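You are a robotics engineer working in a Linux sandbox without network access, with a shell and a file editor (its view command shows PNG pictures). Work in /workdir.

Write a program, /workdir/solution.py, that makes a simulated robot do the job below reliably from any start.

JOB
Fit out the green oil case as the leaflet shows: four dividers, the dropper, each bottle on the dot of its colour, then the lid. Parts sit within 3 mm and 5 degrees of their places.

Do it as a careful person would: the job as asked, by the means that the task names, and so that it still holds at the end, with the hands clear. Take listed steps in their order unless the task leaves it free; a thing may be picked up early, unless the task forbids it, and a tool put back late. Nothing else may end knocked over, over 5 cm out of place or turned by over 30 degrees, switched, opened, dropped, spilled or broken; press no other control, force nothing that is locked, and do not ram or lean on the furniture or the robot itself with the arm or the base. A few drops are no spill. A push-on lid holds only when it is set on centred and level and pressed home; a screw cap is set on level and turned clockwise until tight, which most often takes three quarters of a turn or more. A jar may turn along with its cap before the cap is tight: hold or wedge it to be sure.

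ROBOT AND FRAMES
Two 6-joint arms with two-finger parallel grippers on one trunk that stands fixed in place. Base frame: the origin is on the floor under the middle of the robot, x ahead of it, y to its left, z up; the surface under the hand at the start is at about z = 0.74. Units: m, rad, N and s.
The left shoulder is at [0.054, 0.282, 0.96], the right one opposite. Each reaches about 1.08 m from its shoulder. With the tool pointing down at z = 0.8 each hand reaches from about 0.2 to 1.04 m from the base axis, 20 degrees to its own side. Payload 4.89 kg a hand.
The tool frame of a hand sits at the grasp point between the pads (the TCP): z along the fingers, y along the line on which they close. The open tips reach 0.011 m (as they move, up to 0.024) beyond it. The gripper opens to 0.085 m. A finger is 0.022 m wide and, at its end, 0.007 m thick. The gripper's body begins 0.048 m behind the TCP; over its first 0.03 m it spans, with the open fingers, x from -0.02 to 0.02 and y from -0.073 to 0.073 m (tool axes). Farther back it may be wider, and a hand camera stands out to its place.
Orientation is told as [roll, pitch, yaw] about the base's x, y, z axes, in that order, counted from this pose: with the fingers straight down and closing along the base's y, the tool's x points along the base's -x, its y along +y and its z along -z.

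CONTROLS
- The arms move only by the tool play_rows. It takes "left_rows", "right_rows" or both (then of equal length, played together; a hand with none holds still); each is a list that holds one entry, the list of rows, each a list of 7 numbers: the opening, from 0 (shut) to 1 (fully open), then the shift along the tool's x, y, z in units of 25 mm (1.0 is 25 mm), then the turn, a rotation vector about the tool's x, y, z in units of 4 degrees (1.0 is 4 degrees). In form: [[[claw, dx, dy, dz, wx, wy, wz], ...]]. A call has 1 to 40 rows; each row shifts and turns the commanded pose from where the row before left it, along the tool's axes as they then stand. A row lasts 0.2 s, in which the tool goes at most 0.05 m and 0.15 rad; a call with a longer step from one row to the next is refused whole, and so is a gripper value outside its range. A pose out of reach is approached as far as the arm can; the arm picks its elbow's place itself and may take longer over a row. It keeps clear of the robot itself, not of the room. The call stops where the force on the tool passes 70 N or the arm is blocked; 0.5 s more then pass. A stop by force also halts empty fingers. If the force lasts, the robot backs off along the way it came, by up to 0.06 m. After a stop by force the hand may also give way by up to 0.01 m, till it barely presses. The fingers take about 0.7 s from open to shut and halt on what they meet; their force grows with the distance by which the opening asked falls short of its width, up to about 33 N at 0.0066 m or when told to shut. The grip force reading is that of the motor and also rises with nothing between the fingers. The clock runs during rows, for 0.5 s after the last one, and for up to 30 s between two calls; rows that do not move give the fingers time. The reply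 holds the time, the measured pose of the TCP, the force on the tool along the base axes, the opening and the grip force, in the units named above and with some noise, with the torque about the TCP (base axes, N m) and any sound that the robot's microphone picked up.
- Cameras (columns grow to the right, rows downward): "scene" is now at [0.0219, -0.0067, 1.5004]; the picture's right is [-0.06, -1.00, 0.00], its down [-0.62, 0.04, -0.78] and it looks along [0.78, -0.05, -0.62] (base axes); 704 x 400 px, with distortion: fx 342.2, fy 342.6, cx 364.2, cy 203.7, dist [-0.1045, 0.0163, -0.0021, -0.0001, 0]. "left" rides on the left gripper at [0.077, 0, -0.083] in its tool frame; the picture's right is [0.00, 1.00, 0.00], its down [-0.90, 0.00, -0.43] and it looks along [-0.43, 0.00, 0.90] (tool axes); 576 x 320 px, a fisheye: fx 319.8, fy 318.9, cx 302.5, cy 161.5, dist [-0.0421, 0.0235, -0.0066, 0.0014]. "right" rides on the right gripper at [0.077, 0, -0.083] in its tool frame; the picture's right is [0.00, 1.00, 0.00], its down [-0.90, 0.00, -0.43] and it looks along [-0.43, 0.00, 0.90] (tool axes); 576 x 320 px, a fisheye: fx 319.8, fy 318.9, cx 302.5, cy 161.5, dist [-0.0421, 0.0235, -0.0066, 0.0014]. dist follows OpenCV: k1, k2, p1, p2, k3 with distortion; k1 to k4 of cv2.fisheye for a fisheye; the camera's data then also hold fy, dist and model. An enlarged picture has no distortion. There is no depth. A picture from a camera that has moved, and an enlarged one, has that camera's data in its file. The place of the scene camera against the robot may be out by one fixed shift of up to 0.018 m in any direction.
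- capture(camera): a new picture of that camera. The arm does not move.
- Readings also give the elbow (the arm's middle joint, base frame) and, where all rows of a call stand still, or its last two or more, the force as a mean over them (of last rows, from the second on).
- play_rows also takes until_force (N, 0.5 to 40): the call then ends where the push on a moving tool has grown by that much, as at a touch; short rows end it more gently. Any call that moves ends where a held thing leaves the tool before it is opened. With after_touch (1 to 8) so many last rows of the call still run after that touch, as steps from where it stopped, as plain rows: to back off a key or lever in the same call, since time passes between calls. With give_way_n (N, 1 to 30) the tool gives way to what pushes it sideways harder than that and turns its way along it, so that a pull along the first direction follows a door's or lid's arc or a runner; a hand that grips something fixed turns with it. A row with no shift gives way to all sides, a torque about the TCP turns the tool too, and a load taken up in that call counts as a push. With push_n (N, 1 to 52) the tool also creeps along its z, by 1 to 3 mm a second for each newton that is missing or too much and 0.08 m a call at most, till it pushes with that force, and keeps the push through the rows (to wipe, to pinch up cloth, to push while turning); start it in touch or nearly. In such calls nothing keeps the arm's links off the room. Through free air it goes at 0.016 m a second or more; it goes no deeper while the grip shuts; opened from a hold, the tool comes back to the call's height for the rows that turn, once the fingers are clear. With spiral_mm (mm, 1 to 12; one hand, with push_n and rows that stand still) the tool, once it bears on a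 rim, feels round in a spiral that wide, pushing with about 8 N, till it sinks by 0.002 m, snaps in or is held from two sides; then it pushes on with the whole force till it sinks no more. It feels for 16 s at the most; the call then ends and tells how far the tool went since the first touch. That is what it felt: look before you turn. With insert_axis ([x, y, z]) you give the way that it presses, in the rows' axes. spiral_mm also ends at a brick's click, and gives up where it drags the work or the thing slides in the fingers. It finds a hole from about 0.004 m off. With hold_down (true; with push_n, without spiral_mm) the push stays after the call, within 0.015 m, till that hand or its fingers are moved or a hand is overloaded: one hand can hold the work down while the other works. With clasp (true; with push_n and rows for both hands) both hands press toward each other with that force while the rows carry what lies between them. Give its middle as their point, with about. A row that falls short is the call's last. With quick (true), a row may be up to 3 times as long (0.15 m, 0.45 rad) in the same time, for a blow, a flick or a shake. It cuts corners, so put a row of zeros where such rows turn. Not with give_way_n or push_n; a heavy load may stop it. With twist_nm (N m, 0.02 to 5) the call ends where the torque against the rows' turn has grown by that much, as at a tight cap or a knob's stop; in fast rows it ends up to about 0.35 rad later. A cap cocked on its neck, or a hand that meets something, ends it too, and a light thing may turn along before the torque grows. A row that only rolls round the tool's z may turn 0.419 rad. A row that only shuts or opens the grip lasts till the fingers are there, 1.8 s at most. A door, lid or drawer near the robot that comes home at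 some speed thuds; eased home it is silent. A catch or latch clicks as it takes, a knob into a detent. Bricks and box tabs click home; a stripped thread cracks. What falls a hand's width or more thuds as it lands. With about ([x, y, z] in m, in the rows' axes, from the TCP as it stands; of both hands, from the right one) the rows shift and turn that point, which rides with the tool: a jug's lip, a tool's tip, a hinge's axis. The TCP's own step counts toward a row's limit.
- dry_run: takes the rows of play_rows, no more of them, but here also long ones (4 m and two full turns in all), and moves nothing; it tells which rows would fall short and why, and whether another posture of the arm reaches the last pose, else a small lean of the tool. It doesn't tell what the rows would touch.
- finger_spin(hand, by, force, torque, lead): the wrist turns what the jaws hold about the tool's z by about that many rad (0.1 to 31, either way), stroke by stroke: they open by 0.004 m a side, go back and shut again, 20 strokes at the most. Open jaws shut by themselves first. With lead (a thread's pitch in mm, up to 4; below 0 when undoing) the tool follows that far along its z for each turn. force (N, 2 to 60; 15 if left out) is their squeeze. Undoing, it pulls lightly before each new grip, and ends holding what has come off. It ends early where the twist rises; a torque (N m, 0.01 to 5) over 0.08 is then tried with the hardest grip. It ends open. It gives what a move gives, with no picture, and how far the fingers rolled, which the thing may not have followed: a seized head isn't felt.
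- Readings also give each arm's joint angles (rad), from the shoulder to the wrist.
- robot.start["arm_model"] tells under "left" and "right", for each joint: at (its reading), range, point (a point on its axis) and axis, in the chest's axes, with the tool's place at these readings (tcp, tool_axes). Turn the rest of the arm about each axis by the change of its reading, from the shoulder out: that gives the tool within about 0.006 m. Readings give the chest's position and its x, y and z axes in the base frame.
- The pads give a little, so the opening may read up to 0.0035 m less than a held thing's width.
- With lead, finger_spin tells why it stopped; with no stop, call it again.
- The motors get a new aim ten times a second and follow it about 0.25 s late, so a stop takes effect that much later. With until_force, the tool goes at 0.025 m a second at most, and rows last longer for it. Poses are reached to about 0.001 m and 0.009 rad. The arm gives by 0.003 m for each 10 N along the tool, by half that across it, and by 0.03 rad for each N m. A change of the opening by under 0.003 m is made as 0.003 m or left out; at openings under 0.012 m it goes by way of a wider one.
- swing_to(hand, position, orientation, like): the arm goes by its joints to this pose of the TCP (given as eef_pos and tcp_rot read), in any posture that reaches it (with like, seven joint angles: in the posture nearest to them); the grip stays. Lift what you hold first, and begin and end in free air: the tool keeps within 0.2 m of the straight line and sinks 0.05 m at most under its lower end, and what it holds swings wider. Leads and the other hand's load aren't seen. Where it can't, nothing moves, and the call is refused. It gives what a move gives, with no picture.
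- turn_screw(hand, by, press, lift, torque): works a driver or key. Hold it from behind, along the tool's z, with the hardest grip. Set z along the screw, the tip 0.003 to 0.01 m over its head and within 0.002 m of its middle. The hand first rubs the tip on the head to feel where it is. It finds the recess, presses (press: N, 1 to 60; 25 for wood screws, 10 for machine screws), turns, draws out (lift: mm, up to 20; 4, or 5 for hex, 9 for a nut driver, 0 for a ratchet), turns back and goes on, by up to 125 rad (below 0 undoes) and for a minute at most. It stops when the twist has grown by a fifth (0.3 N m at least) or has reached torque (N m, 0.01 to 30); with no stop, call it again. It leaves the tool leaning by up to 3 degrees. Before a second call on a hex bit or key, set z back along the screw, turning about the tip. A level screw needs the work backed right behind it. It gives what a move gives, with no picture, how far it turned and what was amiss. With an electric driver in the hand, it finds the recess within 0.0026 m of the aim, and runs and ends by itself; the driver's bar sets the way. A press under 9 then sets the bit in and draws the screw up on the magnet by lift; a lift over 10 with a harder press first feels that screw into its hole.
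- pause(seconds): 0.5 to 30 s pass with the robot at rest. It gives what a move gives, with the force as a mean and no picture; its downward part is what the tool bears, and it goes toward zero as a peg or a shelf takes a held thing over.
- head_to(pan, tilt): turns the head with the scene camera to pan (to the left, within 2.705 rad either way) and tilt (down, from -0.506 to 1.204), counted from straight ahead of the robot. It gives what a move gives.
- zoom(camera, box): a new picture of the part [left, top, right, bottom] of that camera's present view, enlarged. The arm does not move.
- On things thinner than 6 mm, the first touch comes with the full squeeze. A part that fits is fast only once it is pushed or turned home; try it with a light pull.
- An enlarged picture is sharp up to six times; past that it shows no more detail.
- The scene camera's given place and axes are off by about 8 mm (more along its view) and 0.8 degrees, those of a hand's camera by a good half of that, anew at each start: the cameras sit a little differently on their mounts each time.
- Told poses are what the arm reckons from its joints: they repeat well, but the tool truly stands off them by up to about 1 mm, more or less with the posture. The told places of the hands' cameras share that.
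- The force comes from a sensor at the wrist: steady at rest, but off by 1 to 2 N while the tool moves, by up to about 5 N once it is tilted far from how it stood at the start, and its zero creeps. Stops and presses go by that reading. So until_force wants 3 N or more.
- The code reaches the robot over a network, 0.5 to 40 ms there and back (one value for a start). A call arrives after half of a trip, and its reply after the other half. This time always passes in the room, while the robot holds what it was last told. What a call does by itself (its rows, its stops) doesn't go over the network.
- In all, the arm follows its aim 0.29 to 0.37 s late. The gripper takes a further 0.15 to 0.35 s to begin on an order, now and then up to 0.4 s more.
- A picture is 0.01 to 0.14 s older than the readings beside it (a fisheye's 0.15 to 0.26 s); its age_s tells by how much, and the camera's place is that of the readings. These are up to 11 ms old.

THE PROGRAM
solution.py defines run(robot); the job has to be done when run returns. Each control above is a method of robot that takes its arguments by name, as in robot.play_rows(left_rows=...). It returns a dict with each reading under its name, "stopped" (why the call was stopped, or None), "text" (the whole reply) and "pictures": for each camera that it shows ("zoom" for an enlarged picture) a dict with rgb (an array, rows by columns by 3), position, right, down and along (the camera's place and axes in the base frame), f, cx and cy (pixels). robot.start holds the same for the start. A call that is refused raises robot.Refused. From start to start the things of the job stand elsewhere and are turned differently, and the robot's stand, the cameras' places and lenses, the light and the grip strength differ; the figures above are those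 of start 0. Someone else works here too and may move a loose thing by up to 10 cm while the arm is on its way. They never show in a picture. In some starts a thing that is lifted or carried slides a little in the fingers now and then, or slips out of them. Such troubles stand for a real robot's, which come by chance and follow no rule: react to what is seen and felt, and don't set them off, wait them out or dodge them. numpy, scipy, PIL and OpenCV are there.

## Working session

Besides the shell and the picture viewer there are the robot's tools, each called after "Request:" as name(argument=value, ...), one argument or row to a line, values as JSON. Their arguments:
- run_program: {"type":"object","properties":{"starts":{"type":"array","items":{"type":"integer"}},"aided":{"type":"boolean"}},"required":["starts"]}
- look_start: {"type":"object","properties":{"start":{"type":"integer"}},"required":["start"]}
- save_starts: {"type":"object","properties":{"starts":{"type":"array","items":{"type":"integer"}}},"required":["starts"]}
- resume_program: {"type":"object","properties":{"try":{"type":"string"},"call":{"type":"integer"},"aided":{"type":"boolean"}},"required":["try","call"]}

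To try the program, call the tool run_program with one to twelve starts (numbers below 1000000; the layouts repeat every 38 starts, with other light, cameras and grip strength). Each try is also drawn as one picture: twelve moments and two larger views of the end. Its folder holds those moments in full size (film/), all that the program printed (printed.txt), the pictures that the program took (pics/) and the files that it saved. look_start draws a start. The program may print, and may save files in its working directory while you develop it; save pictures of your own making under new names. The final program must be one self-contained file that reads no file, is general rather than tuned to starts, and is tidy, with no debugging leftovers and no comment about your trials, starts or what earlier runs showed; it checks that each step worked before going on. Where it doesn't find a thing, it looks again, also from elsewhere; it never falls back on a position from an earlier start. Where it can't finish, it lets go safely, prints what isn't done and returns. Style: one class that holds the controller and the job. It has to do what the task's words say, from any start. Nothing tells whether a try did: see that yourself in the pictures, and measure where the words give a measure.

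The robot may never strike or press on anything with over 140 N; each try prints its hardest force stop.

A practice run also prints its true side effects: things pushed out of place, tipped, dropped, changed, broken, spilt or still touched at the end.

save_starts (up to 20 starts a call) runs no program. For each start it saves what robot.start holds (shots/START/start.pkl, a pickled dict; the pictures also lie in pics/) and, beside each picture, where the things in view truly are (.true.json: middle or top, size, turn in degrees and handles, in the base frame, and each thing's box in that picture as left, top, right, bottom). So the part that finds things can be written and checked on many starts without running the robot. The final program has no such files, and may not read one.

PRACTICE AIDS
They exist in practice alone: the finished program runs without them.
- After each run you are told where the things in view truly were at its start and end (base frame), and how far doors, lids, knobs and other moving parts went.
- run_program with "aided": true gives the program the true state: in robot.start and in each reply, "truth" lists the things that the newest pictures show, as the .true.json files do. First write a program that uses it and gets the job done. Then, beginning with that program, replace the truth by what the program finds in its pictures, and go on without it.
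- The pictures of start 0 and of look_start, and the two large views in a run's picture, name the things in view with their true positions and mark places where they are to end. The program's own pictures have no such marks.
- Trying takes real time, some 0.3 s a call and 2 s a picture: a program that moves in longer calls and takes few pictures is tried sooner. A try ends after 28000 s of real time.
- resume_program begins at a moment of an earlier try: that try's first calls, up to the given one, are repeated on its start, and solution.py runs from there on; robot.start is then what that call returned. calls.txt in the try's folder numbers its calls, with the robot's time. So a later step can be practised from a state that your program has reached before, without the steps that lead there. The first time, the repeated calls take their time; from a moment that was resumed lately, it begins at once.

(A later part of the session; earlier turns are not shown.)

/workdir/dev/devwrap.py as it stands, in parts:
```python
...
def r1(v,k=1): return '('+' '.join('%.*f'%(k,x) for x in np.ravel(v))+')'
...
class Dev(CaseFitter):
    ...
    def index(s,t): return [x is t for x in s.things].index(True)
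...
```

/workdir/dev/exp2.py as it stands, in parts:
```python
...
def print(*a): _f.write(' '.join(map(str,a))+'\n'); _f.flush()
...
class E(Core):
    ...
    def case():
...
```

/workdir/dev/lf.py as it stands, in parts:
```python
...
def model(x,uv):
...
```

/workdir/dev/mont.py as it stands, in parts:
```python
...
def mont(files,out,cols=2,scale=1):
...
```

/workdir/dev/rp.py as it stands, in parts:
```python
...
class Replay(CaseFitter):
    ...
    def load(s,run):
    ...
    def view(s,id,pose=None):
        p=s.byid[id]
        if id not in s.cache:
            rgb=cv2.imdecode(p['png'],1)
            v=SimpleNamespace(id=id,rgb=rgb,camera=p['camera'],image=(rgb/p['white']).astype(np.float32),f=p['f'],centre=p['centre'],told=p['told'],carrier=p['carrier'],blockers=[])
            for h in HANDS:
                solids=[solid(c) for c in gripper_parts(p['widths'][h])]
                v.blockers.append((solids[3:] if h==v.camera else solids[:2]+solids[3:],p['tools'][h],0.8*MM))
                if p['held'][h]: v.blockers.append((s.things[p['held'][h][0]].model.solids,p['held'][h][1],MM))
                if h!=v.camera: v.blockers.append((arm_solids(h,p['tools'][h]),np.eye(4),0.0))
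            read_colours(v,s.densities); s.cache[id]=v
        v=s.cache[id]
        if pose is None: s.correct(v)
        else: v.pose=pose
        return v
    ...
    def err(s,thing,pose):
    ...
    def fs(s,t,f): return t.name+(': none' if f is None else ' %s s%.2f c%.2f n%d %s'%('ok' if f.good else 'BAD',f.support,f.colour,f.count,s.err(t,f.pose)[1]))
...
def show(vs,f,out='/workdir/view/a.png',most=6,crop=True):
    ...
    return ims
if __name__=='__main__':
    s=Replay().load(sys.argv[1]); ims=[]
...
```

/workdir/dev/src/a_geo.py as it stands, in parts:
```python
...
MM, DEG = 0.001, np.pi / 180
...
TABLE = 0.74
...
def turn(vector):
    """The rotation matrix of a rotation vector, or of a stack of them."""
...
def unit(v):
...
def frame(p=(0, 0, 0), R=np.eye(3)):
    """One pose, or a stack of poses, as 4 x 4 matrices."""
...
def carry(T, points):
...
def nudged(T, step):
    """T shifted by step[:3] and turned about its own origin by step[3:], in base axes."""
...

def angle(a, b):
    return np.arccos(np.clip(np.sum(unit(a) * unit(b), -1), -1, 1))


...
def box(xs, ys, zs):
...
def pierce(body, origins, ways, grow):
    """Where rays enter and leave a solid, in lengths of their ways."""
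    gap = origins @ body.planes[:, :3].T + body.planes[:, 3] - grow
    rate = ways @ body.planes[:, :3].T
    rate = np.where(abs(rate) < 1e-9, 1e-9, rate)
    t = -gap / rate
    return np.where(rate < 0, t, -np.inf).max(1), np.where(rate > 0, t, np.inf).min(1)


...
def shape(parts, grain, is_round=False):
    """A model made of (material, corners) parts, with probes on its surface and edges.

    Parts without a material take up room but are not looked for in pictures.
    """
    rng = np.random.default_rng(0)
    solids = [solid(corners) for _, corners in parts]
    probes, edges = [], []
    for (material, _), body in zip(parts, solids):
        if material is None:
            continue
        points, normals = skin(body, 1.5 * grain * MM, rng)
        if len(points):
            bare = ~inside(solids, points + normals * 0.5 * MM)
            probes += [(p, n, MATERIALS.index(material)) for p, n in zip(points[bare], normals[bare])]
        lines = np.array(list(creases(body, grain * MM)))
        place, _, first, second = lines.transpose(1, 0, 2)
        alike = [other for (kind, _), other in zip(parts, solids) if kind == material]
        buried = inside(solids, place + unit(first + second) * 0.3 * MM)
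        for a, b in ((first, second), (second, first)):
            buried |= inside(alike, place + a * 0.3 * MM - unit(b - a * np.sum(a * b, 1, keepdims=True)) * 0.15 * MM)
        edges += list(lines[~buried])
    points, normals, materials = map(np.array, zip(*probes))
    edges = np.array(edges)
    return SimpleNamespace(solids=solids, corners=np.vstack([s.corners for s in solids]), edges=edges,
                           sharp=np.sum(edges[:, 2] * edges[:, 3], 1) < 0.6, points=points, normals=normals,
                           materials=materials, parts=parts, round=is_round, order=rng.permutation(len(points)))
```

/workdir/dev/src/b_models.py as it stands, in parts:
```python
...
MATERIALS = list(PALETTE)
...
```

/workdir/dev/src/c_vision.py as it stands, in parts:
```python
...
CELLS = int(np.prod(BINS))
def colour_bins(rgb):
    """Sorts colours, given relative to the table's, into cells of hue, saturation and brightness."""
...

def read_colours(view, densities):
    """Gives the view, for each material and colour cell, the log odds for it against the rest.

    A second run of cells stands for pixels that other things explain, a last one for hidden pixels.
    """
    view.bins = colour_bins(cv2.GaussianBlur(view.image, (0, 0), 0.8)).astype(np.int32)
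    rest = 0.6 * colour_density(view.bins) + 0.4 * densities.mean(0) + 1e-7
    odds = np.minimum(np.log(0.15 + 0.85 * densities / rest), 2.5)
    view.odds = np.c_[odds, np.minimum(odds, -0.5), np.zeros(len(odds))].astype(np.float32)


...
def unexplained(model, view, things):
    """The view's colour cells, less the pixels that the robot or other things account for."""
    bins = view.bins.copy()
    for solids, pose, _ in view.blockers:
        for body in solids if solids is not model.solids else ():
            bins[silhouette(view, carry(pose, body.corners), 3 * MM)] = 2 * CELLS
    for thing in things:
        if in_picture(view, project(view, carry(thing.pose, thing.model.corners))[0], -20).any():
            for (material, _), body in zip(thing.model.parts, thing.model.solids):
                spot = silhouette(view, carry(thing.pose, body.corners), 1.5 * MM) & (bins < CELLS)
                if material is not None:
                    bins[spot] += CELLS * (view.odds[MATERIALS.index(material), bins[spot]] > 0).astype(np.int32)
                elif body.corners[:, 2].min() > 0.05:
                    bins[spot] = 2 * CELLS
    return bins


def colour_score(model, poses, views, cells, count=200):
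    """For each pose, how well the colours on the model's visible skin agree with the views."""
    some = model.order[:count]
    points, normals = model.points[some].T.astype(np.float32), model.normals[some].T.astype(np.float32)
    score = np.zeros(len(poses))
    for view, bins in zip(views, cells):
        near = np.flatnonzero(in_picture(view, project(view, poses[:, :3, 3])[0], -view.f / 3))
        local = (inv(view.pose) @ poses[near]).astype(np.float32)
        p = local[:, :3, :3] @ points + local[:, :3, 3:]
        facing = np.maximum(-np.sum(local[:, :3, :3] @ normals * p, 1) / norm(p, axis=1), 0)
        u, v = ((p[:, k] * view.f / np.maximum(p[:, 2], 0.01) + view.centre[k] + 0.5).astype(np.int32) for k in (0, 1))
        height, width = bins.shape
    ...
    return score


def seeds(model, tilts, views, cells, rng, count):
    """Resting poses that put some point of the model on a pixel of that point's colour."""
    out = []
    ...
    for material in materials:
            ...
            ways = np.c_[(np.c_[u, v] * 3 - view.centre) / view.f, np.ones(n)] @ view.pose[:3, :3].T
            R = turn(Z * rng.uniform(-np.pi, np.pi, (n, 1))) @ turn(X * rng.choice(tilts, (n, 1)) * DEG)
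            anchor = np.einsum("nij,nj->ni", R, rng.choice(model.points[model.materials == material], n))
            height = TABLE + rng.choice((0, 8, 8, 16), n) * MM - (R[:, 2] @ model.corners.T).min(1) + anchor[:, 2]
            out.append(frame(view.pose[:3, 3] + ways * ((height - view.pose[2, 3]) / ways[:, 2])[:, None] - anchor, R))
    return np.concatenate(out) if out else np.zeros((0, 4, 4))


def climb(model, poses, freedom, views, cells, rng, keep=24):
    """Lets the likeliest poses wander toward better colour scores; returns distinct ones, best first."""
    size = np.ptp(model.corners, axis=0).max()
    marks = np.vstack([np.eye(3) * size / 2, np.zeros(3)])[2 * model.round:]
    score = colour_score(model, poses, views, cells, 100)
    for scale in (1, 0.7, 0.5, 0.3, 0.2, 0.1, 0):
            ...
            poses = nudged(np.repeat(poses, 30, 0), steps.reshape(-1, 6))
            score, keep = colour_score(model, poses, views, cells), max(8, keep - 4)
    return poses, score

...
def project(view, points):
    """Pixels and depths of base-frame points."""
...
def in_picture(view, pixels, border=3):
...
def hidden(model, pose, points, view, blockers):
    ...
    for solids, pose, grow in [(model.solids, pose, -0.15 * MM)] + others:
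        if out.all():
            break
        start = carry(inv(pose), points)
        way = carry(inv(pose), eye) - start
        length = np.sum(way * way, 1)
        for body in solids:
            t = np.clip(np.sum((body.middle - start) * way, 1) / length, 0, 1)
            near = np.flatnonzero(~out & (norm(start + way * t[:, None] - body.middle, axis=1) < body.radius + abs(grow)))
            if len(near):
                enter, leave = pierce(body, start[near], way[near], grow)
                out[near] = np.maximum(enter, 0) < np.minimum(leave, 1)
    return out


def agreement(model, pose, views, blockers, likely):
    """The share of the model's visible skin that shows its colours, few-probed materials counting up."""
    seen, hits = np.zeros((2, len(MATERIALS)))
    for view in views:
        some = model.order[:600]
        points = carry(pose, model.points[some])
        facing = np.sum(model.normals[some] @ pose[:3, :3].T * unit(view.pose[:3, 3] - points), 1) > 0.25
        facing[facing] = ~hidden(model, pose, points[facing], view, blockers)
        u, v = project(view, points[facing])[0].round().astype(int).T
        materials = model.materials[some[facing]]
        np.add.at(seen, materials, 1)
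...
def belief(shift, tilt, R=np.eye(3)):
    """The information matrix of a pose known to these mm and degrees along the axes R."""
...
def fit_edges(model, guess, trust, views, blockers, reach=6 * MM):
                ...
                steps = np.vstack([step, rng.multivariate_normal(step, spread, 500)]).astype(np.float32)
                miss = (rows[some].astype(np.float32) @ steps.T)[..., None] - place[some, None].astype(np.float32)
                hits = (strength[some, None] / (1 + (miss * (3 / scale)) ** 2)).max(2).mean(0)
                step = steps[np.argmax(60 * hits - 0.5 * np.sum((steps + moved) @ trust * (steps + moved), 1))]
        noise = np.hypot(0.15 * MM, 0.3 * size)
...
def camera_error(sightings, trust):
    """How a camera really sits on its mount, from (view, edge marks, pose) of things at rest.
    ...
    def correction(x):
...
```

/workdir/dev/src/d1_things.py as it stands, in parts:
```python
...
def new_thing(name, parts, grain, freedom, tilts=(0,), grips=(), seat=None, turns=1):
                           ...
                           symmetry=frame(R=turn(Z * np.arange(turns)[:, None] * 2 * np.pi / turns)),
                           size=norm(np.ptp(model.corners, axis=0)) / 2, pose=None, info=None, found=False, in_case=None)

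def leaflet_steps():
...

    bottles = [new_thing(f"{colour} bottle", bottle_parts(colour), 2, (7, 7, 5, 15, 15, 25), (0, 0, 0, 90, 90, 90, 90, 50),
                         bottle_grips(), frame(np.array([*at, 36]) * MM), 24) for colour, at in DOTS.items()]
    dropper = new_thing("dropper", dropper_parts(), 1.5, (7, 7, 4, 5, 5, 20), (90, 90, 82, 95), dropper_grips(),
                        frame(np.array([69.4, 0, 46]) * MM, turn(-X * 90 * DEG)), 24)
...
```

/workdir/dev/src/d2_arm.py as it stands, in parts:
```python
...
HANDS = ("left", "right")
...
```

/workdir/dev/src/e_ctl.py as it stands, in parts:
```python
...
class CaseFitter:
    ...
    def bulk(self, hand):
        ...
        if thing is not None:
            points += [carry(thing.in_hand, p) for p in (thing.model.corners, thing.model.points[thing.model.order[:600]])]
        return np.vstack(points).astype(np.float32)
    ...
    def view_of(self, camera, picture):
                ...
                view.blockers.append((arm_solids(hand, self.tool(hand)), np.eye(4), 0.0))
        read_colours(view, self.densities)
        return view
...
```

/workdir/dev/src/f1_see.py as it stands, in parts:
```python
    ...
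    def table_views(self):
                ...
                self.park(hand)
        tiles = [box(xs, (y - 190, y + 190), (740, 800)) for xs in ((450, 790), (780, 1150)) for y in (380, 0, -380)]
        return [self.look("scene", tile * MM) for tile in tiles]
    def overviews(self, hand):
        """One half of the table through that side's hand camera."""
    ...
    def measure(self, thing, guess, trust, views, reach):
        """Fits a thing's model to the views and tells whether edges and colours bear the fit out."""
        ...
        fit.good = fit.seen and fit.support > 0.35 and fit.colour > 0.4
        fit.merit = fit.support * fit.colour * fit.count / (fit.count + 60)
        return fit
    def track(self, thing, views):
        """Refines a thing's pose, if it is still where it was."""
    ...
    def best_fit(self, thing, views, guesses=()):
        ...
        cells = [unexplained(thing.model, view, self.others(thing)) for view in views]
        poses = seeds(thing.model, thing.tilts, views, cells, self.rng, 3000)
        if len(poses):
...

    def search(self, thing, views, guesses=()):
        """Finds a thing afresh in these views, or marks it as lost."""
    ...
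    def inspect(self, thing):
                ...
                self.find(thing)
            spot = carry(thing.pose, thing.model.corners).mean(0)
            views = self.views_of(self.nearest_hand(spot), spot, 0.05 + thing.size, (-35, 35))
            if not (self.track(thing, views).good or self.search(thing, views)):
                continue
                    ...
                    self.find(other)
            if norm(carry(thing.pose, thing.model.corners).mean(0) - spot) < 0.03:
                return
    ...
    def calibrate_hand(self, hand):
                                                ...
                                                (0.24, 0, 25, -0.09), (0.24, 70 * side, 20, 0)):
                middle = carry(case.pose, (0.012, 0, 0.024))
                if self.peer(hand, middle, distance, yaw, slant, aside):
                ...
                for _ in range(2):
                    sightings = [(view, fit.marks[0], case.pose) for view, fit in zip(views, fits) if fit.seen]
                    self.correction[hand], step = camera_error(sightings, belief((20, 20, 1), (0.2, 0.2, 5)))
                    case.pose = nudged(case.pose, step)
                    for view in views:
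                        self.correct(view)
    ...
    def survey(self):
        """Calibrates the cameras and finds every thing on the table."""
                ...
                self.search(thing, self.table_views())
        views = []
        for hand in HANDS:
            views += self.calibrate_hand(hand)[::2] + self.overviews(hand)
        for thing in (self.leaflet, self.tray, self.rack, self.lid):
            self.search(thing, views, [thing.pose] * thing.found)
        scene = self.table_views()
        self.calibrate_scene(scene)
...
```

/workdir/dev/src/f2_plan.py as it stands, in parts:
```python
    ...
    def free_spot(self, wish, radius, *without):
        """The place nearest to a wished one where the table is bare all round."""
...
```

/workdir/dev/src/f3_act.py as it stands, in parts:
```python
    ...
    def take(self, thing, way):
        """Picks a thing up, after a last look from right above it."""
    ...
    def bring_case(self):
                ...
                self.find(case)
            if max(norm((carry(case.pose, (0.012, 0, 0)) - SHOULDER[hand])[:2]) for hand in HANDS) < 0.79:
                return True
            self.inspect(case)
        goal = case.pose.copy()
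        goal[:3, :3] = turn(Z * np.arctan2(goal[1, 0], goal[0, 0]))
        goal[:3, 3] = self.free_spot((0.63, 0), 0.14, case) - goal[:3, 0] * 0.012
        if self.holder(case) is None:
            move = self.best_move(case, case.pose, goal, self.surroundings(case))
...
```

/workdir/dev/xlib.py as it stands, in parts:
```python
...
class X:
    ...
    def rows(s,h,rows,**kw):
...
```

View /workdir/view/a.png

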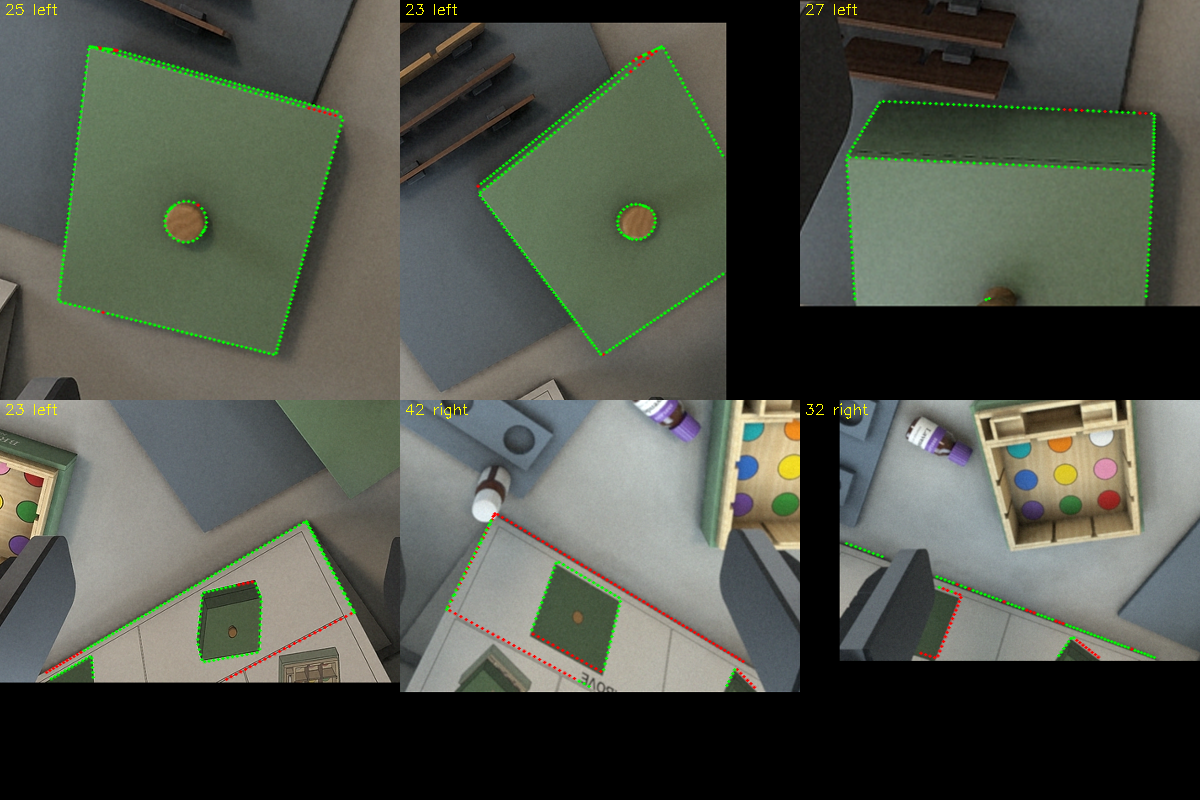

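```bash
cd /workdir/dev; python3 - <<'E'
p='src/a_geo.py'; s=open(p).read()
s=s.replace('''def angle(a, b):''','''def levelled(T):
    """T set flat on the table."""
    return frame((T[0, 3], T[1, 3], TABLE), turn(Z * np.arctan2(T[1, 0], T[0, 0])))


def angle(a, b):''')
open(p,'w').write(s)

p='src/c_vision.py'; s=open(p).read()
s=s.replace("def read_colours(view, densities):","def read_colours(view, densities, likely):")
s=s.replace("    odds = np.minimum(np.log(0.15 + 0.85 * densities / rest), 2.5)\n","    odds = np.clip(np.log(0.15 + 0.85 * densities / rest), np.where(likely, 0, -2), 2.5)\n")
s=s.replace("(view.odds[MATERIALS.index(material), bins[spot]] > 0)","(view.odds[MATERIALS.index(material), bins[spot]] >= 0)")
s=s.replace("def seeds(model, tilts, views, cells, rng, count):","def seeds(model, tilt, bases, views, cells, rng, count):")
s=s.replace("turn(X * rng.choice(tilts, (n, 1)) * DEG)","turn(X * tilt * DEG)").replace("rng.choice((0, 8, 8, 16), n)","rng.choice(bases, n)")
s=s.replace("""    return np.concatenate(out) if out else np.zeros((0, 4, 4))""","""    poses = np.concatenate(out) if out else np.zeros((0, 4, 4))
    return poses[(poses[:, 0, 3] > 0.46) & (poses[:, 0, 3] < 1.2) & (abs(poses[:, 1, 3]) < 0.7)]""")
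open(p,'w').write(s)

p='src/d1_things.py'; s=open(p).read()
s=s.replace("(0, 0, 0, 90, 90, 90, 90, 50)","(0, 90, 50)").replace("(90, 90, 82, 95)","(90,)")
open(p,'w').write(s)

p='src/e_ctl.py'; s=open(p).read()
s=s.replace("read_colours(view, self.densities)","read_colours(view, self.densities, self.likely)")
open(p,'w').write(s)

p='src/f1_see.py'; s=open(p).read()
i=s.index("        poses = seeds("); j=s.index("    def search(")
s=s[:i]+'''        guesses = list(guesses)
        for tilt in thing.tilts:
            poses = seeds(thing.model, tilt, (0,) if thing.flat else (0, 8, 8, 16), views, cells, self.rng, 2000)
            if len(poses):
                poses, scores = climb(thing.model, poses, thing.freedom, views, cells, self.rng)
                guesses += list(poses[scores > 0.5 * scores[0]][:3])
        fits = [self.loose_fit(thing, pose, views) for pose in guesses]
        if fits and thing.size > 0.1:
            pose, middle = max(fits, key=lambda fit: fit.merit).pose, frame(thing.middle)
            fits += [self.loose_fit(thing, pose @ middle @ frame(R=turn(Z * k * np.pi / 2)) @ inv(middle), views) for k in range(4)]
        return max((fit for fit in fits if fit.good), key=lambda fit: fit.merit, default=None)

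    def loose_fit(self, thing, guess, views):
        reach = (5 + 50 * thing.size) * MM
        if thing.flat:
            return self.measure(thing, levelled(guess), belief((15, 15, 0.7), (0.2, 0.2, 5)), views, reach)
        return self.measure(thing, guess, belief((8, 8, 4), 8), views, reach)

'''+s[j:]
s=s.replace("fit.merit = fit.support * fit.colour * fit.count / (fit.count + 60)","fit.merit = fit.support * fit.colour * fit.count ** 0.25")
s=s.replace("tiles = [box(xs, (y - 190, y + 190), (740, 800)) for xs in ((450, 790), (780, 1150)) for y in (380, 0, -380)]","tiles = [box(xs, ys, (740, 790)) for xs in ((480, 790), (780, 1130)) for ys in ((-20, 560), (-560, 20))]")
s=s.replace('''                    sightings = [(view, fit.marks[0], case.pose) for view, fit in zip(views, fits) if fit.seen]
                    self.correction[hand], step = camera_error(sightings, belief((20, 20, 1), (0.2, 0.2, 5)))
                    case.pose = nudged(case.pose, step)
''','''                    sightings = [(view, fit.marks[0], levelled(case.pose)) for view, fit in zip(views, fits) if fit.seen]
                    self.correction[hand], step = camera_error(sightings, belief((20, 20, 0.3), (0.1, 0.1, 5)))
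                    case.pose = nudged(levelled(case.pose), step)
''')
s=s.replace("middle = carry(case.pose, (0.012, 0, 0.024))","middle = carry(case.pose, case.middle)")
s=s.replace("spot = carry(thing.pose, thing.model.corners).mean(0)","spot = carry(thing.pose, thing.middle)").replace("norm(carry(thing.pose, thing.model.corners).mean(0) - spot)","norm(carry(thing.pose, thing.middle) - spot)")
s=s.replace("if not (self.track(thing, views).good or self.search(thing, views)):","if not self.search(thing, views, [thing.pose]):")
s=s.replace('''        views = []
        for hand in HANDS:
            views += self.calibrate_hand(hand)[::2] + self.overviews(hand)
        for thing in (self.leaflet, self.tray, self.rack, self.lid):
            self.search(thing, views, [thing.pose] * thing.found)
''','''        left, right = (self.calibrate_hand(hand)[:1] + self.overviews(hand) for hand in HANDS)
        views = left + right
        for thing, side in ((self.leaflet, views), (self.lid, left), (self.tray, right), (self.rack, left)):
            if not self.search(thing, side, [thing.pose] * thing.found):
                self.search(thing, views)
''')
open(p,'w').write(s)
p='src/f3_act.py'; s=open(p).read()
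s=s.replace("carry(thing.pose, thing.model.corners).mean(0)","carry(thing.pose, thing.middle)").replace("carry(case.pose, (0.012, 0, 0))","carry(case.pose, case.middle)")
s=s.replace('''        goal = case.pose.copy()
        goal[:3, :3] = turn(Z * np.arctan2(goal[1, 0], goal[0, 0]))
        goal[:3, 3] = self.free_spot((0.63, 0), 0.14, case) - goal[:3, 0] * 0.012
''','''        goal = levelled(case.pose)
        goal[:2, 3] = (self.free_spot((0.63, 0), 0.14, case) - goal[:3, :3] @ case.middle)[:2]
''')
open(p,'w').write(s)
p='src/d1_things.py'; s=open(p).read()
s=s.replace("size=norm(np.ptp(model.corners, axis=0)) / 2, pose=None","middle=(model.corners.min(0) + model.corners.max(0)) / 2, size=norm(np.ptp(model.corners, axis=0)) / 2,\n                           pose=None")
open(p,'w').write(s)
E
sed -i 's/read_colours(v,s.densities)/read_colours(v,s.densities,s.likely)/' rp.py
cat > sv.py <<'E'
"""replays the survey on logged views"""
from rp import *
class SV(Replay):
    def search(s,t,vs,*a):
        f=super().search(t,vs,*a); s.last[t.name]=(vs,f)
        if not s.quiet: s.out.append(s.fs(t,f))
        return f
    def park(s,h): pass
    def peer(s,*a): return True
    def tool(s,h): return np.eye(4) if hasattr(s,'saved') else super().tool(h)
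    def look(s,cam,points):
        while s.saved[s.k]['camera']!=cam: s.k+=1
        s.k+=1; s.truth=s.saved[min(s.k+8,len(s.saved)-1)]['truth'] if not hasattr(s,'T') else s.T; return s.view(s.saved[s.k-1]['id'])
    def table_views(s):
        out=[]
        while s.saved[s.k]['camera']!='scene': s.k+=1
        while s.k<len(s.saved) and s.saved[s.k]['camera']=='scene': out.append(s.look('scene',None))
        return out
    def calibrate_hand(s,h):
        s.quiet=1; v=super().calibrate_hand(h); s.quiet=0; s.out.append(h+' '+s.err(s.case,s.case.pose)[1]); return v
def go(run):
    s=SV(); s.load(run); s.k=0; s.quiet=0; s.out=[]; s.last={}; s.correction={c:np.eye(4) for c in s.correction}
    k=[i for i,v in enumerate(s.saved) if v['camera']=='right'][0]; k+=[v['camera'] for v in s.saved[k:]].index('scene'); s.T=s.saved[k+3]['truth']
    s.robot=SimpleNamespace(head_to=lambda **k:None,capture=lambda **k:{'pictures':{'scene':None}})
    t0=time.time()
    try: s.survey()
    except Exception as e: s.out.append('EXC '+repr(e))
    s.dt=time.time()-t0; return s
if __name__=='__main__':
    verbose=sys.argv[1]=='-v'
    for run in sys.argv[1+verbose:]:
        s=go(run); print(run,'%.0fs'%s.dt,'\n  '.join(['']+[o for o in s.out if verbose or '!!' in o or 'none' in o or 'EXC' in o]),flush=True)
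E
python3 sv.py -v 012_start0
```

```text
012_start0 70s 
  leaflet: none
  leaflet: none
  case ok s0.83 c0.86 n769 err(1.2 0.6 0.3) tilt 0.2/0
  left err(-1.5 0.9 0.1) tilt 0.4/0
  right err(-0.5 -0.0 -0.0) tilt 0.1/0
  leaflet: none
  leaflet ok s0.72 c0.95 n633 at(1.030 0.006 0.740)
  lid ok s0.78 c0.95 n743 err(-1.2 1.1 -0.6) tilt 0.4/0
  tray ok s0.57 c0.88 n1477 at(0.869 -0.284 0.739)
  rack: none
  rack: none
  pale divider ok s0.69 c0.93 n1677 err(-0.4 0.8 -2.4) tilt 0.8/0
  pale divider ok s0.69 c0.68 n1577 err(-0.3 0.2 -2.5) tilt 0.3/0
  dark divider ok s0.73 c0.82 n1704 err(-1.5 1.0 -0.6) tilt 0.5/0
  dark divider: none
  teal bottle ok s0.67 c0.75 n949 err(-1.1 0.2 0.5) tilt 1.5/0
  blue bottle ok s0.68 c0.84 n1267 err(-0.7 -0.6 -1.0) tilt 2.1/0
  purple bottle ok s0.67 c0.80 n1943 err(-0.9 -0.3 -1.3) tilt 90.2/90
  orange bottle ok s0.65 c0.83 n1619 err(-1.0 -0.1 -0.6) tilt 2.8/0
  yellow bottle ok s0.69 c0.83 n910 err(-0.1 -0.1 -0.6) tilt 2.7/0
  green bottle ok s0.65 c0.79 n896 err(-2.6 -0.2 -1.4) tilt 2.8/0
  pink bottle ok s0.60 c0.88 n863 err(-0.9 -0.2 0.5) tilt 92.3/90
  red bottle ok s0.72 c0.88 n357 err(-0.0 -1.5 -3.7) !! tilt 5.1/0
  white bottle ok s0.60 c0.87 n1294 err(-1.0 0.2 0.4) tilt 2.2/0
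  dropper: none
```

```bash
cd /workdir/dev; cat > q.py <<'E'
from sv import *
import cProfile,pstats
LF={}
base=SV.loose_fit
def lf(s,t,g,vs):
    f=base(s,t,g,vs); LF.setdefault(t.name,[]).append((t,vs,f,g)); return f
SV.loose_fit=lf
pr=cProfile.Profile(); pr.enable(); s=go('012_start0'); pr.disable()
pstats.Stats(pr).sort_stats('tottime').print_stats(9)
ims=[]
for n in ('leaflet','rack','dark divider','dropper'):
    for t,vs,f,g in LF[n][:14]: print(s.fs(t,f),r1(g[:3,3],3),len(vs))
    t,vs,f,g=max(LF[n][:6] if n=='leaflet' else LF[n][-5:],key=lambda x:x[2].merit); ims+=show(vs,f,None,3)
mont(ims,'../view/a.png',4)
E
python3 q.py | cut -c1-130 | grep -v '^$'
```

```text
         14120995 function calls (14120860 primitive calls) in 70.521 seconds
   Ordered by: internal time
   List reduced from 550 to 9 due to restriction <9>
   ncalls  tottime  percall  cumtime  percall filename:lineno(function)
   659821   16.656    0.000   16.656    0.000 {method 'reduce' of 'numpy.ufunc' objects}
      262    7.792    0.030   41.852    0.160 src:509(fit_edges)
      392    7.781    0.020   11.412    0.029 src:349(colour_score)
     7936    4.488    0.001   14.737    0.002 src:426(hidden)
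      293    3.833    0.013    5.971    0.020 src:332(unexplained)
     5949    2.061    0.000   20.952    0.004 src:461(edge_marks)
    12670    1.949    0.000    1.949    0.000 {remap}
    13545    1.341    0.000    1.489    0.000 src:359(<genexpr>)
leaflet BAD s0.12 c0.30 n172 at(0.605 0.256 0.740) (0.571 0.259 0.740) 1
leaflet BAD s0.08 c0.30 n101 at(0.519 0.300 0.740) (0.498 0.295 0.740) 1
leaflet BAD s0.11 c0.26 n110 at(0.561 0.322 0.740) (0.530 0.314 0.740) 1
leaflet BAD s0.21 c0.33 n202 at(0.607 0.266 0.740) (0.605 0.256 0.740) 1
leaflet BAD s0.11 c0.17 n231 at(0.664 0.158 0.740) (0.667 0.168 0.740) 1
leaflet BAD s0.23 c1.00 n288 at(0.740 0.202 0.740) (0.755 0.229 0.740) 1
leaflet BAD s0.13 c1.00 n30 at(0.691 0.306 0.740) (0.693 0.318 0.740) 1
leaflet BAD s0.05 c1.00 n64 at(0.770 -0.733 0.740) (0.774 -0.719 0.740) 6
leaflet BAD s0.09 c0.95 n80 at(0.808 -0.678 0.740) (0.803 -0.676 0.740) 6
leaflet BAD s0.03 c0.79 n138 at(0.689 -0.631 0.740) (0.685 -0.619 0.740) 6
leaflet BAD s0.10 c0.94 n84 at(0.809 -0.675 0.740) (0.808 -0.678 0.740) 6
leaflet BAD s0.06 c0.61 n194 at(0.724 -0.745 0.740) (0.719 -0.740 0.740) 6
leaflet BAD s0.00 c1.00 n0 at(0.781 -0.828 0.740) (0.781 -0.828 0.740) 6
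leaflet BAD s0.21 c0.34 n148 at(0.888 -0.775 0.740) (0.869 -0.767 0.740) 6
rack BAD s0.14 c0.74 n672 at(0.879 0.227 0.740) (0.871 0.219 0.740) 5
rack BAD s0.14 c0.67 n746 at(0.869 0.185 0.740) (0.872 0.175 0.740) 5
rack BAD s0.14 c0.65 n739 at(0.862 0.128 0.740) (0.864 0.137 0.740) 5
rack BAD s0.17 c0.72 n575 at(0.872 0.239 0.739) (0.879 0.227 0.740) 5
rack BAD s0.17 c0.72 n478 at(0.876 0.228 0.740) (0.879 0.227 0.740) 5
rack BAD s0.21 c0.63 n809 at(0.876 0.226 0.740) (0.879 0.227 0.740) 5
rack BAD s0.16 c0.68 n804 at(0.870 0.234 0.740) (0.879 0.227 0.740) 5
rack BAD s0.15 c0.73 n996 at(0.878 0.230 0.741) (0.871 0.219 0.740) 10
rack BAD s0.16 c0.74 n757 at(0.883 0.241 0.739) (0.878 0.230 0.741) 10
rack BAD s0.18 c0.71 n596 at(0.871 0.234 0.740) (0.878 0.230 0.741) 10
rack BAD s0.23 c0.66 n924 at(0.872 0.238 0.740) (0.878 0.230 0.741) 10
rack BAD s0.15 c0.69 n1051 at(0.872 0.233 0.739) (0.878 0.230 0.741) 10
dark divider ok s0.67 c0.84 n1682 err(-0.1 1.1 -2.4) tilt 0.6/0 (0.794 0.257 0.766) 16
dark divider ok s0.73 c0.82 n1704 err(-1.5 1.0 -0.6) tilt 0.5/0 (0.794 0.255 0.767) 16
dark divider ok s0.67 c0.79 n2033 err(-1.5 0.3 -0.7) tilt 0.1/0 (0.822 0.251 0.761) 16
dark divider ok s0.36 c0.55 n1270 err(-8.9 1.9 -21.1) !! tilt 92.1/0 (0.819 0.258 0.748) 16
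dark divider BAD s0.17 c0.87 n713 err(223.1 -613.8 0.6) !! tilt 4.4/0 (1.040 -0.349 0.761) 16
dark divider BAD s0.20 c0.93 n286 err(321.5 -929.5 2.2) !! tilt 1.3/0 (1.146 -0.678 0.765) 16
dark divider BAD s0.18 c0.87 n729 err(210.5 -616.6 -0.8) !! tilt 4.7/0 (1.029 -0.351 0.761) 16
dark divider BAD s0.11 c1.00 n236 err(-367.0 87.1 -10.1) !! tilt 93.7/0 (0.432 0.348 0.753) 16
dark divider BAD s0.21 c0.97 n282 err(332.7 -965.3 -10.6) !! tilt 73.5/0 (1.148 -0.707 0.753) 16
dark divider BAD s0.22 c0.91 n285 err(330.9 -971.0 -6.9) !! tilt 88.9/0 (1.144 -0.715 0.754) 16
dropper BAD s0.11 c0.95 n853 err(-6.7 491.8 -0.8) !! tilt 13.1/9 (0.966 0.066 0.754) 16
dropper BAD s0.11 c1.00 n114 err(-488.0 1067.3 -13.1) !! tilt 0.7/9 (0.478 0.645 0.742) 16
dropper BAD s0.23 c0.96 n271 err(131.1 -213.3 -6.4) !! tilt 0.9/9 (1.102 -0.630 0.751) 16
```

View /workdir/view/a.png

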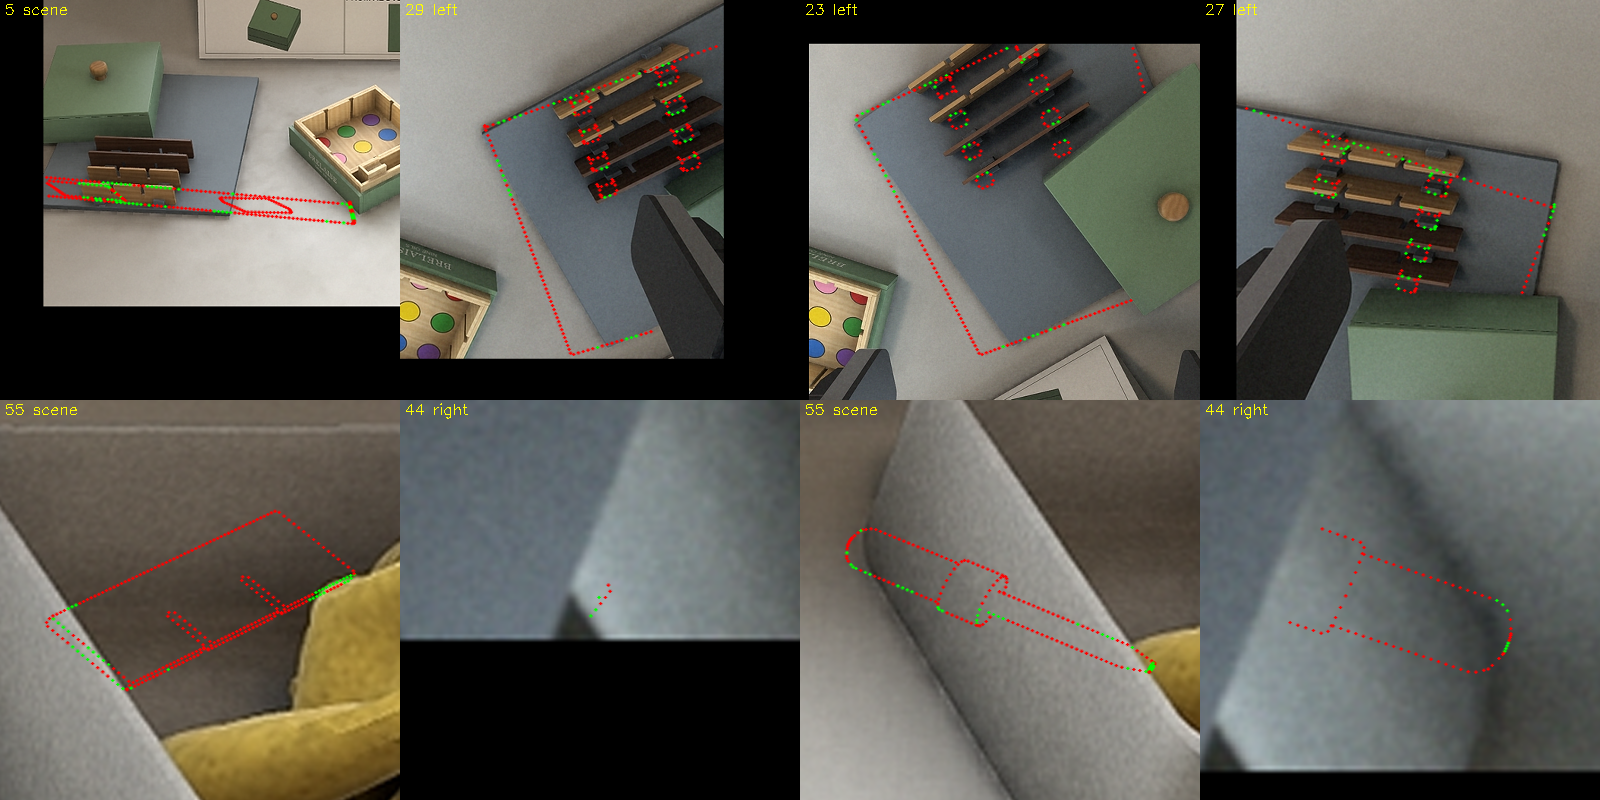

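```bash
cd /workdir/dev; python3 - <<'E'
p='src/a_geo.py'; s=open(p).read()
s=s.replace('''    gap = origins @ body.planes[:, :3].T + body.planes[:, 3] - grow
    rate = ways @ body.planes[:, :3].T
''','''    gap = body.planes[:, :3] @ origins.T + body.planes[:, 3:] - grow
    rate = body.planes[:, :3] @ ways.T
''').replace("np.where(rate < 0, t, -np.inf).max(1), np.where(rate > 0, t, np.inf).min(1)","np.where(rate < 0, t, -np.inf).max(0), np.where(rate > 0, t, np.inf).min(0)")
s=s.replace('''    points, normals, materials = map(np.array, zip(*probes))
    edges = np.array(edges)
''','''    points, normals, materials = map(np.array, zip(*[probes[k] for k in rng.permutation(len(probes))]))
    edges = rng.permutation(edges)
''').replace(", round=is_round, order=rng.permutation(len(points)))",", round=is_round)")
open(p,'w').write(s)

p='src/c_vision.py'; s=open(p).read()
i=s.index('def colour_score'); j=s.index('def seeds')
s=s[:i]+'''def rough_score(model, poses, views, cells, gap, count):
    """For each pose, how well the views bear it out: by the colours on the model's skin, and by
    the contrast between the two sides of its outline, taken `gap` away from it."""
    place, _, first, second = model.edges[:count].transpose(1, 0, 2)
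    outward = unit(first + second) * gap
    probes = np.vstack([model.points[:count], place - outward, place + outward]).T.astype(np.float32)
    normals = np.vstack([model.normals[:count], first, second]).T.astype(np.float32)
    score = np.zeros(len(poses))
    for view, bins in zip(views, cells):
        near = np.flatnonzero(in_picture(view, project(view, poses[:, :3, 3])[0], -view.f / 3))
        local = (inv(view.pose) @ poses[near]).astype(np.float32)
        x, y, z = (local[:, :3, :3] @ probes + local[:, :3, 3:]).transpose(1, 0, 2)
        eye = -unit(np.einsum("nij,ni->nj", local[:, :3, :3], local[:, :3, 3]))
        facing, first, second = np.split(eye @ normals, 3, 1)
        zoom, (height, width) = np.float32(view.f) / np.maximum(z, 0.01), bins.shape
        u, v = ((k * zoom + np.float32(middle + 0.5)).astype(np.int32) for k, middle in zip((x, y), view.centre))
        pixels = np.where((u >= 0) & (u < width) & (v >= 0) & (v < height), v * width + u, 0)
        cell = np.where(pixels > 0, bins.take(pixels), 2 * CELLS)
        colour = np.maximum(facing, 0) * view.odds[model.materials[:count], cell[:, :count]]
        outline = first * second < 0.06
        inner, outer = np.split(view.soft.take(pixels[:, count:], 1), 2, 2)
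        step = np.sum((inner - outer) ** 2, 0)
        step = step / (step + 0.15 ** 2) * (cell[:, count:2 * count] < CELLS) - 0.25
        step *= outline & (cell[:, count:2 * count] < 2 * CELLS) & (cell[:, 2 * count:] < 2 * CELLS)
        score[near] += colour.mean(1) + CONTRAST * step.sum(1) / (outline.sum(1) + 3)
    return score
CONTRAST=1.0


'''+s[j:]
s=s.replace('''    view.bins = colour_bins(cv2.GaussianBlur(view.image, (0, 0), 0.8)).astype(np.int32)
''','''    soft = cv2.GaussianBlur(view.image, (0, 0), 0.8)
    view.soft, view.bins = soft.reshape(-1, 3).T.copy(), colour_bins(soft).astype(np.int32)
''')
s=s.replace("score = colour_score(model, poses, views, cells, 100)","score = rough_score(model, poses, views, cells, 2 * MM + 0.04 * size, 100)")
s=s.replace("score, keep = colour_score(model, poses, views, cells), max(8, keep - 4)","score = rough_score(model, poses, views, cells, 1.5 * MM + 0.04 * size * scale, 200)\n            keep = max(6, keep - 4)")
s=s.replace("toward better colour scores","toward better scores")
i=s.index("        if out.all():"); j=s.index("def agreement")
s=s[:i]+'''        if out.all():
            break
        back = inv(pose)
        start = carry(back, points)
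        way = carry(back, eye) - start
        length, lead = np.sum(way * way, 1), np.sum(start * way, 1)
        middles, radii = np.array([body.middle for body in solids]), np.array([[body.radius + abs(grow)] for body in solids])
        ahead = middles @ way.T - lead
        t = np.clip(ahead / length, 0, 1)
        apart = np.sum(middles ** 2, 1)[:, None] - 2 * middles @ start.T + np.sum(start ** 2, 1) - t * (2 * ahead - t * length)
        for body, near in zip(solids, (apart < radii ** 2) & ~out):
            if near.any():
                enter, leave = pierce(body, start[near], way[near], grow)
                out[near] |= np.maximum(enter, 0) < np.minimum(leave, 1)
    return out


'''+s[j:]
s=s.replace('''        some = model.order[:600]
        points = carry(pose, model.points[some])
        facing = np.sum(model.normals[some] @''','''        points = carry(pose, model.points[:600])
        facing = np.sum(model.normals[:600] @''').replace("materials = model.materials[some[facing]]","materials = model.materials[:600][facing]")
s=s.replace('''                miss = (rows[some].astype(np.float32) @ steps.T)[..., None] - place[some, None].astype(np.float32)
                hits = (strength[some, None] / (1 + (miss * (3 / scale)) ** 2)).max(2).mean(0)
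''','''                miss = rows[some].astype(np.float32) @ steps.T - place[some].T[..., None].astype(np.float32)
                hits = (strength[some].T[..., None] / (1 + (miss * np.float32(3 / scale)) ** 2)).max(0).mean(0)
''')
open(p,'w').write(s)
p='src/e_ctl.py'; s=open(p).read()
s=s.replace("thing.model.points[thing.model.order[:600]]","thing.model.points[:600]")
open(p,'w').write(s)
p='src/f1_see.py'; s=open(p).read()
i=s.index("        guesses = list(guesses)"); j=s.index("        fits = [self.loose_fit(thing, pose, views) for pose in guesses]")
s=s[:i]+'''        likeliest = []
        for tilt in thing.tilts:
            poses = seeds(thing.model, tilt, (0,) if thing.flat else (0, 8, 8, 16), views, cells, self.rng, 3000)
            if len(poses):
                likeliest += zip(*climb(thing.model, poses, thing.freedom, views, cells, self.rng))
        likeliest.sort(key=lambda pair: -pair[1])
        guesses = [*guesses, *(pose for pose, score in likeliest[:4] if score > 0.6 * likeliest[0][1])]
'''+s[j:]
open(p,'w').write(s)
E
python3 sv.py -v 012_start0
```

```text
012_start0 9s 
  leaflet: none
  leaflet: none
  case ok s0.83 c0.86 n769 err(1.2 0.6 0.3) tilt 0.2/0
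  EXC IndexError('list index out of range')
```

```bash
cd /workdir/dev; cat > q.py <<'E'
from sv import *
base=SV.measure
def lf(s,t,g,tr,vs,r):
    f=base(s,t,g,tr,vs,r); print(s.fs(t,f),r1(g[:3,3],3),len(vs)); return f
SV.measure=lf
s=go('012_start0')
E
python3 q.py | cut -c1-130 | sed -n '1,12p;24,40p;58,80p'
```

```text
leaflet BAD s0.25 c1.00 n335 at(0.804 -0.162 0.740) (0.800 -0.170 0.740) 1
leaflet BAD s0.29 c0.35 n314 at(0.760 -0.089 0.740) (0.755 -0.096 0.740) 1
leaflet BAD s0.28 c0.67 n335 at(0.805 -0.141 0.740) (0.803 -0.146 0.740) 1
leaflet BAD s0.29 c0.50 n306 at(0.868 -0.238 0.740) (0.860 -0.225 0.740) 1
leaflet BAD s0.26 c1.00 n329 at(0.798 -0.154 0.740) (0.804 -0.162 0.740) 1
leaflet BAD s0.17 c0.37 n285 at(0.706 -0.141 0.740) (0.699 -0.138 0.740) 1
leaflet BAD s0.15 c0.17 n268 at(0.677 -0.246 0.740) (0.675 -0.243 0.740) 1
leaflet BAD s0.27 c1.00 n260 at(0.790 -0.279 0.740) (0.780 -0.267 0.740) 1
leaflet BAD s0.31 c0.25 n1006 at(0.821 -0.067 0.741) (0.812 -0.069 0.740) 6
leaflet BAD s0.22 c1.00 n910 at(0.798 -0.098 0.740) (0.779 -0.104 0.740) 6
leaflet BAD s0.27 c0.08 n953 at(0.808 -0.094 0.741) (0.803 -0.093 0.740) 6
leaflet BAD s0.29 c0.03 n951 at(0.788 0.014 0.740) (0.789 0.012 0.740) 6
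case ok s0.40 c0.56 n768 err(10.8 -0.6 0.3) !! tilt 0.1/0 (0.841 -0.034 0.740) 1
case ok s0.64 c0.86 n923 err(-2.5 -1.3 0.6) tilt 0.1/0 (0.844 -0.017 0.740) 1
case ok s0.60 c0.82 n923 err(-1.2 -3.3 1.2) !! tilt 0.1/0 (0.840 -0.018 0.740) 1
case BAD s0.45 c0.32 n870 err(2.9 -2.4 -1.0) !! tilt 0.1/0 (0.824 -0.036 0.740) 1
case BAD s0.33 c0.39 n862 err(3.0 3.9 0.0) !! tilt 0.0/0 (0.827 -0.015 0.740) 1
case BAD s0.29 c0.24 n893 err(15.6 -14.2 0.2) !! tilt 0.0/0 (0.833 -0.028 0.740) 1
case ok s0.60 c0.82 n923 err(-1.2 -3.3 1.2) !! tilt 0.1/0 (0.840 -0.019 0.740) 1
case BAD s0.39 c0.30 n888 err(-6.9 1.6 -0.4) !! tilt 0.1/0 (0.824 -0.017 0.740) 1
case BAD s0.45 c0.32 n870 err(2.9 -2.5 -1.0) !! tilt 0.1/0 (0.821 -0.033 0.740) 1
case ok s0.37 c0.45 n906 err(0.5 -0.9 0.1) tilt 0.0/0 (0.837 -0.036 0.740) 1
case ok s0.66 c0.83 n970 err(-1.9 -0.3 3.3) !! tilt 0.0/0 (0.840 -0.019 0.740) 1
case ok s0.66 c0.83 n970 err(-1.9 -0.3 3.3) !! tilt 0.0/0 (0.844 -0.018 0.740) 1
case BAD s0.35 c0.39 n882 err(-3.7 -8.1 0.3) !! tilt 0.1/0 (0.823 -0.019 0.740) 1
case BAD s0.31 c0.39 n877 err(-1.9 -10.6 -0.1) !! tilt 0.0/0 (0.837 -0.037 0.740) 1
case ok s0.46 c0.82 n919 err(0.4 0.1 0.5) tilt 0.1/0 (0.844 -0.009 0.740) 1
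case ok s0.60 c0.83 n970 err(-0.5 -2.2 2.5) !! tilt 0.1/0 (0.841 -0.018 0.740) 1
case BAD s0.33 c0.36 n885 err(0.6 7.0 -0.6) !! tilt 0.1/0 (0.824 -0.016 0.740) 1
case ok s0.58 c0.82 n871 err(-4.7 1.2 2.0) !! tilt 0.2/0 (0.839 -0.018 0.740) 1
case ok s0.58 c0.82 n871 err(-4.7 1.2 2.0) !! tilt 0.2/0 (0.840 -0.014 0.740) 1
case ok s0.62 c0.81 n870 err(-2.2 3.0 1.3) !! tilt 0.1/0 (0.838 -0.017 0.740) 1
case BAD s0.40 c0.39 n872 err(-4.6 -6.0 1.0) !! tilt 0.1/0 (0.821 -0.014 0.740) 1
case BAD s0.52 c0.40 n879 err(0.1 -0.6 0.0) tilt 0.2/0 (0.818 -0.031 0.740) 1
case BAD s0.38 c0.39 n879 err(-7.2 -2.5 0.6) !! tilt 0.1/0 (0.835 -0.034 0.740) 1
case ok s0.71 c0.88 n926 err(-0.9 1.7 4.6) !! tilt 1.1/0 (0.842 -0.016 0.743) 1
case ok s0.66 c0.84 n970 err(-1.2 1.5 4.0) !! tilt 1.0/0 (0.842 -0.016 0.743) 1
case ok s0.67 c0.82 n882 err(-1.2 1.9 4.1) !! tilt 0.6/0 (0.842 -0.016 0.743) 1
case ok s0.84 c0.94 n828 err(-2.0 1.0 5.7) !! tilt 0.6/0 (0.842 -0.016 0.743) 1
case ok s0.78 c0.87 n870 err(-1.7 1.1 6.4) !! tilt 0.3/0 (0.842 -0.016 0.743) 1
case ok s0.82 c0.86 n865 err(-1.3 0.8 0.2) tilt 0.1/0 (0.841 -0.017 0.740) 1
case ok s0.83 c0.85 n933 err(-1.1 0.7 0.6) tilt 0.4/0 (0.841 -0.017 0.740) 1
case ok s0.82 c0.78 n871 err(-1.4 0.9 1.0) tilt 0.3/0 (0.841 -0.017 0.740) 1
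case ok s0.85 c0.94 n778 err(-1.9 1.0 -0.0) tilt 0.1/0 (0.841 -0.017 0.740) 1
case ok s0.84 c0.91 n870 err(-1.4 1.2 0.5) tilt 0.2/0 (0.841 -0.017 0.740) 1
case ok s0.49 c0.80 n1777 err(0.1 3.4 -1.2) !! tilt 0.2/0 (0.844 -0.016 0.740) 2
case BAD s0.32 c0.28 n1758 err(11.3 0.4 -0.2) !! tilt 0.1/0 (0.835 -0.021 0.740) 2
case BAD s0.32 c0.28 n1751 err(2.1 5.0 -2.4) !! tilt 0.2/0 (0.825 -0.034 0.740) 2
case ok s0.50 c0.84 n1878 err(2.4 1.3 1.2) tilt 0.0/0 (0.843 -0.014 0.740) 2
case BAD s0.24 c0.28 n1749 err(2.8 2.1 -0.1) !! tilt 0.0/0 (0.826 -0.012 0.740) 2
case BAD s0.32 c0.28 n1755 err(2.6 5.6 0.4) !! tilt 0.1/0 (0.823 -0.029 0.740) 2
case BAD s0.32 c0.23 n1755 err(11.6 0.8 -1.4) !! tilt 0.1/0 (0.840 -0.031 0.740) 2
```

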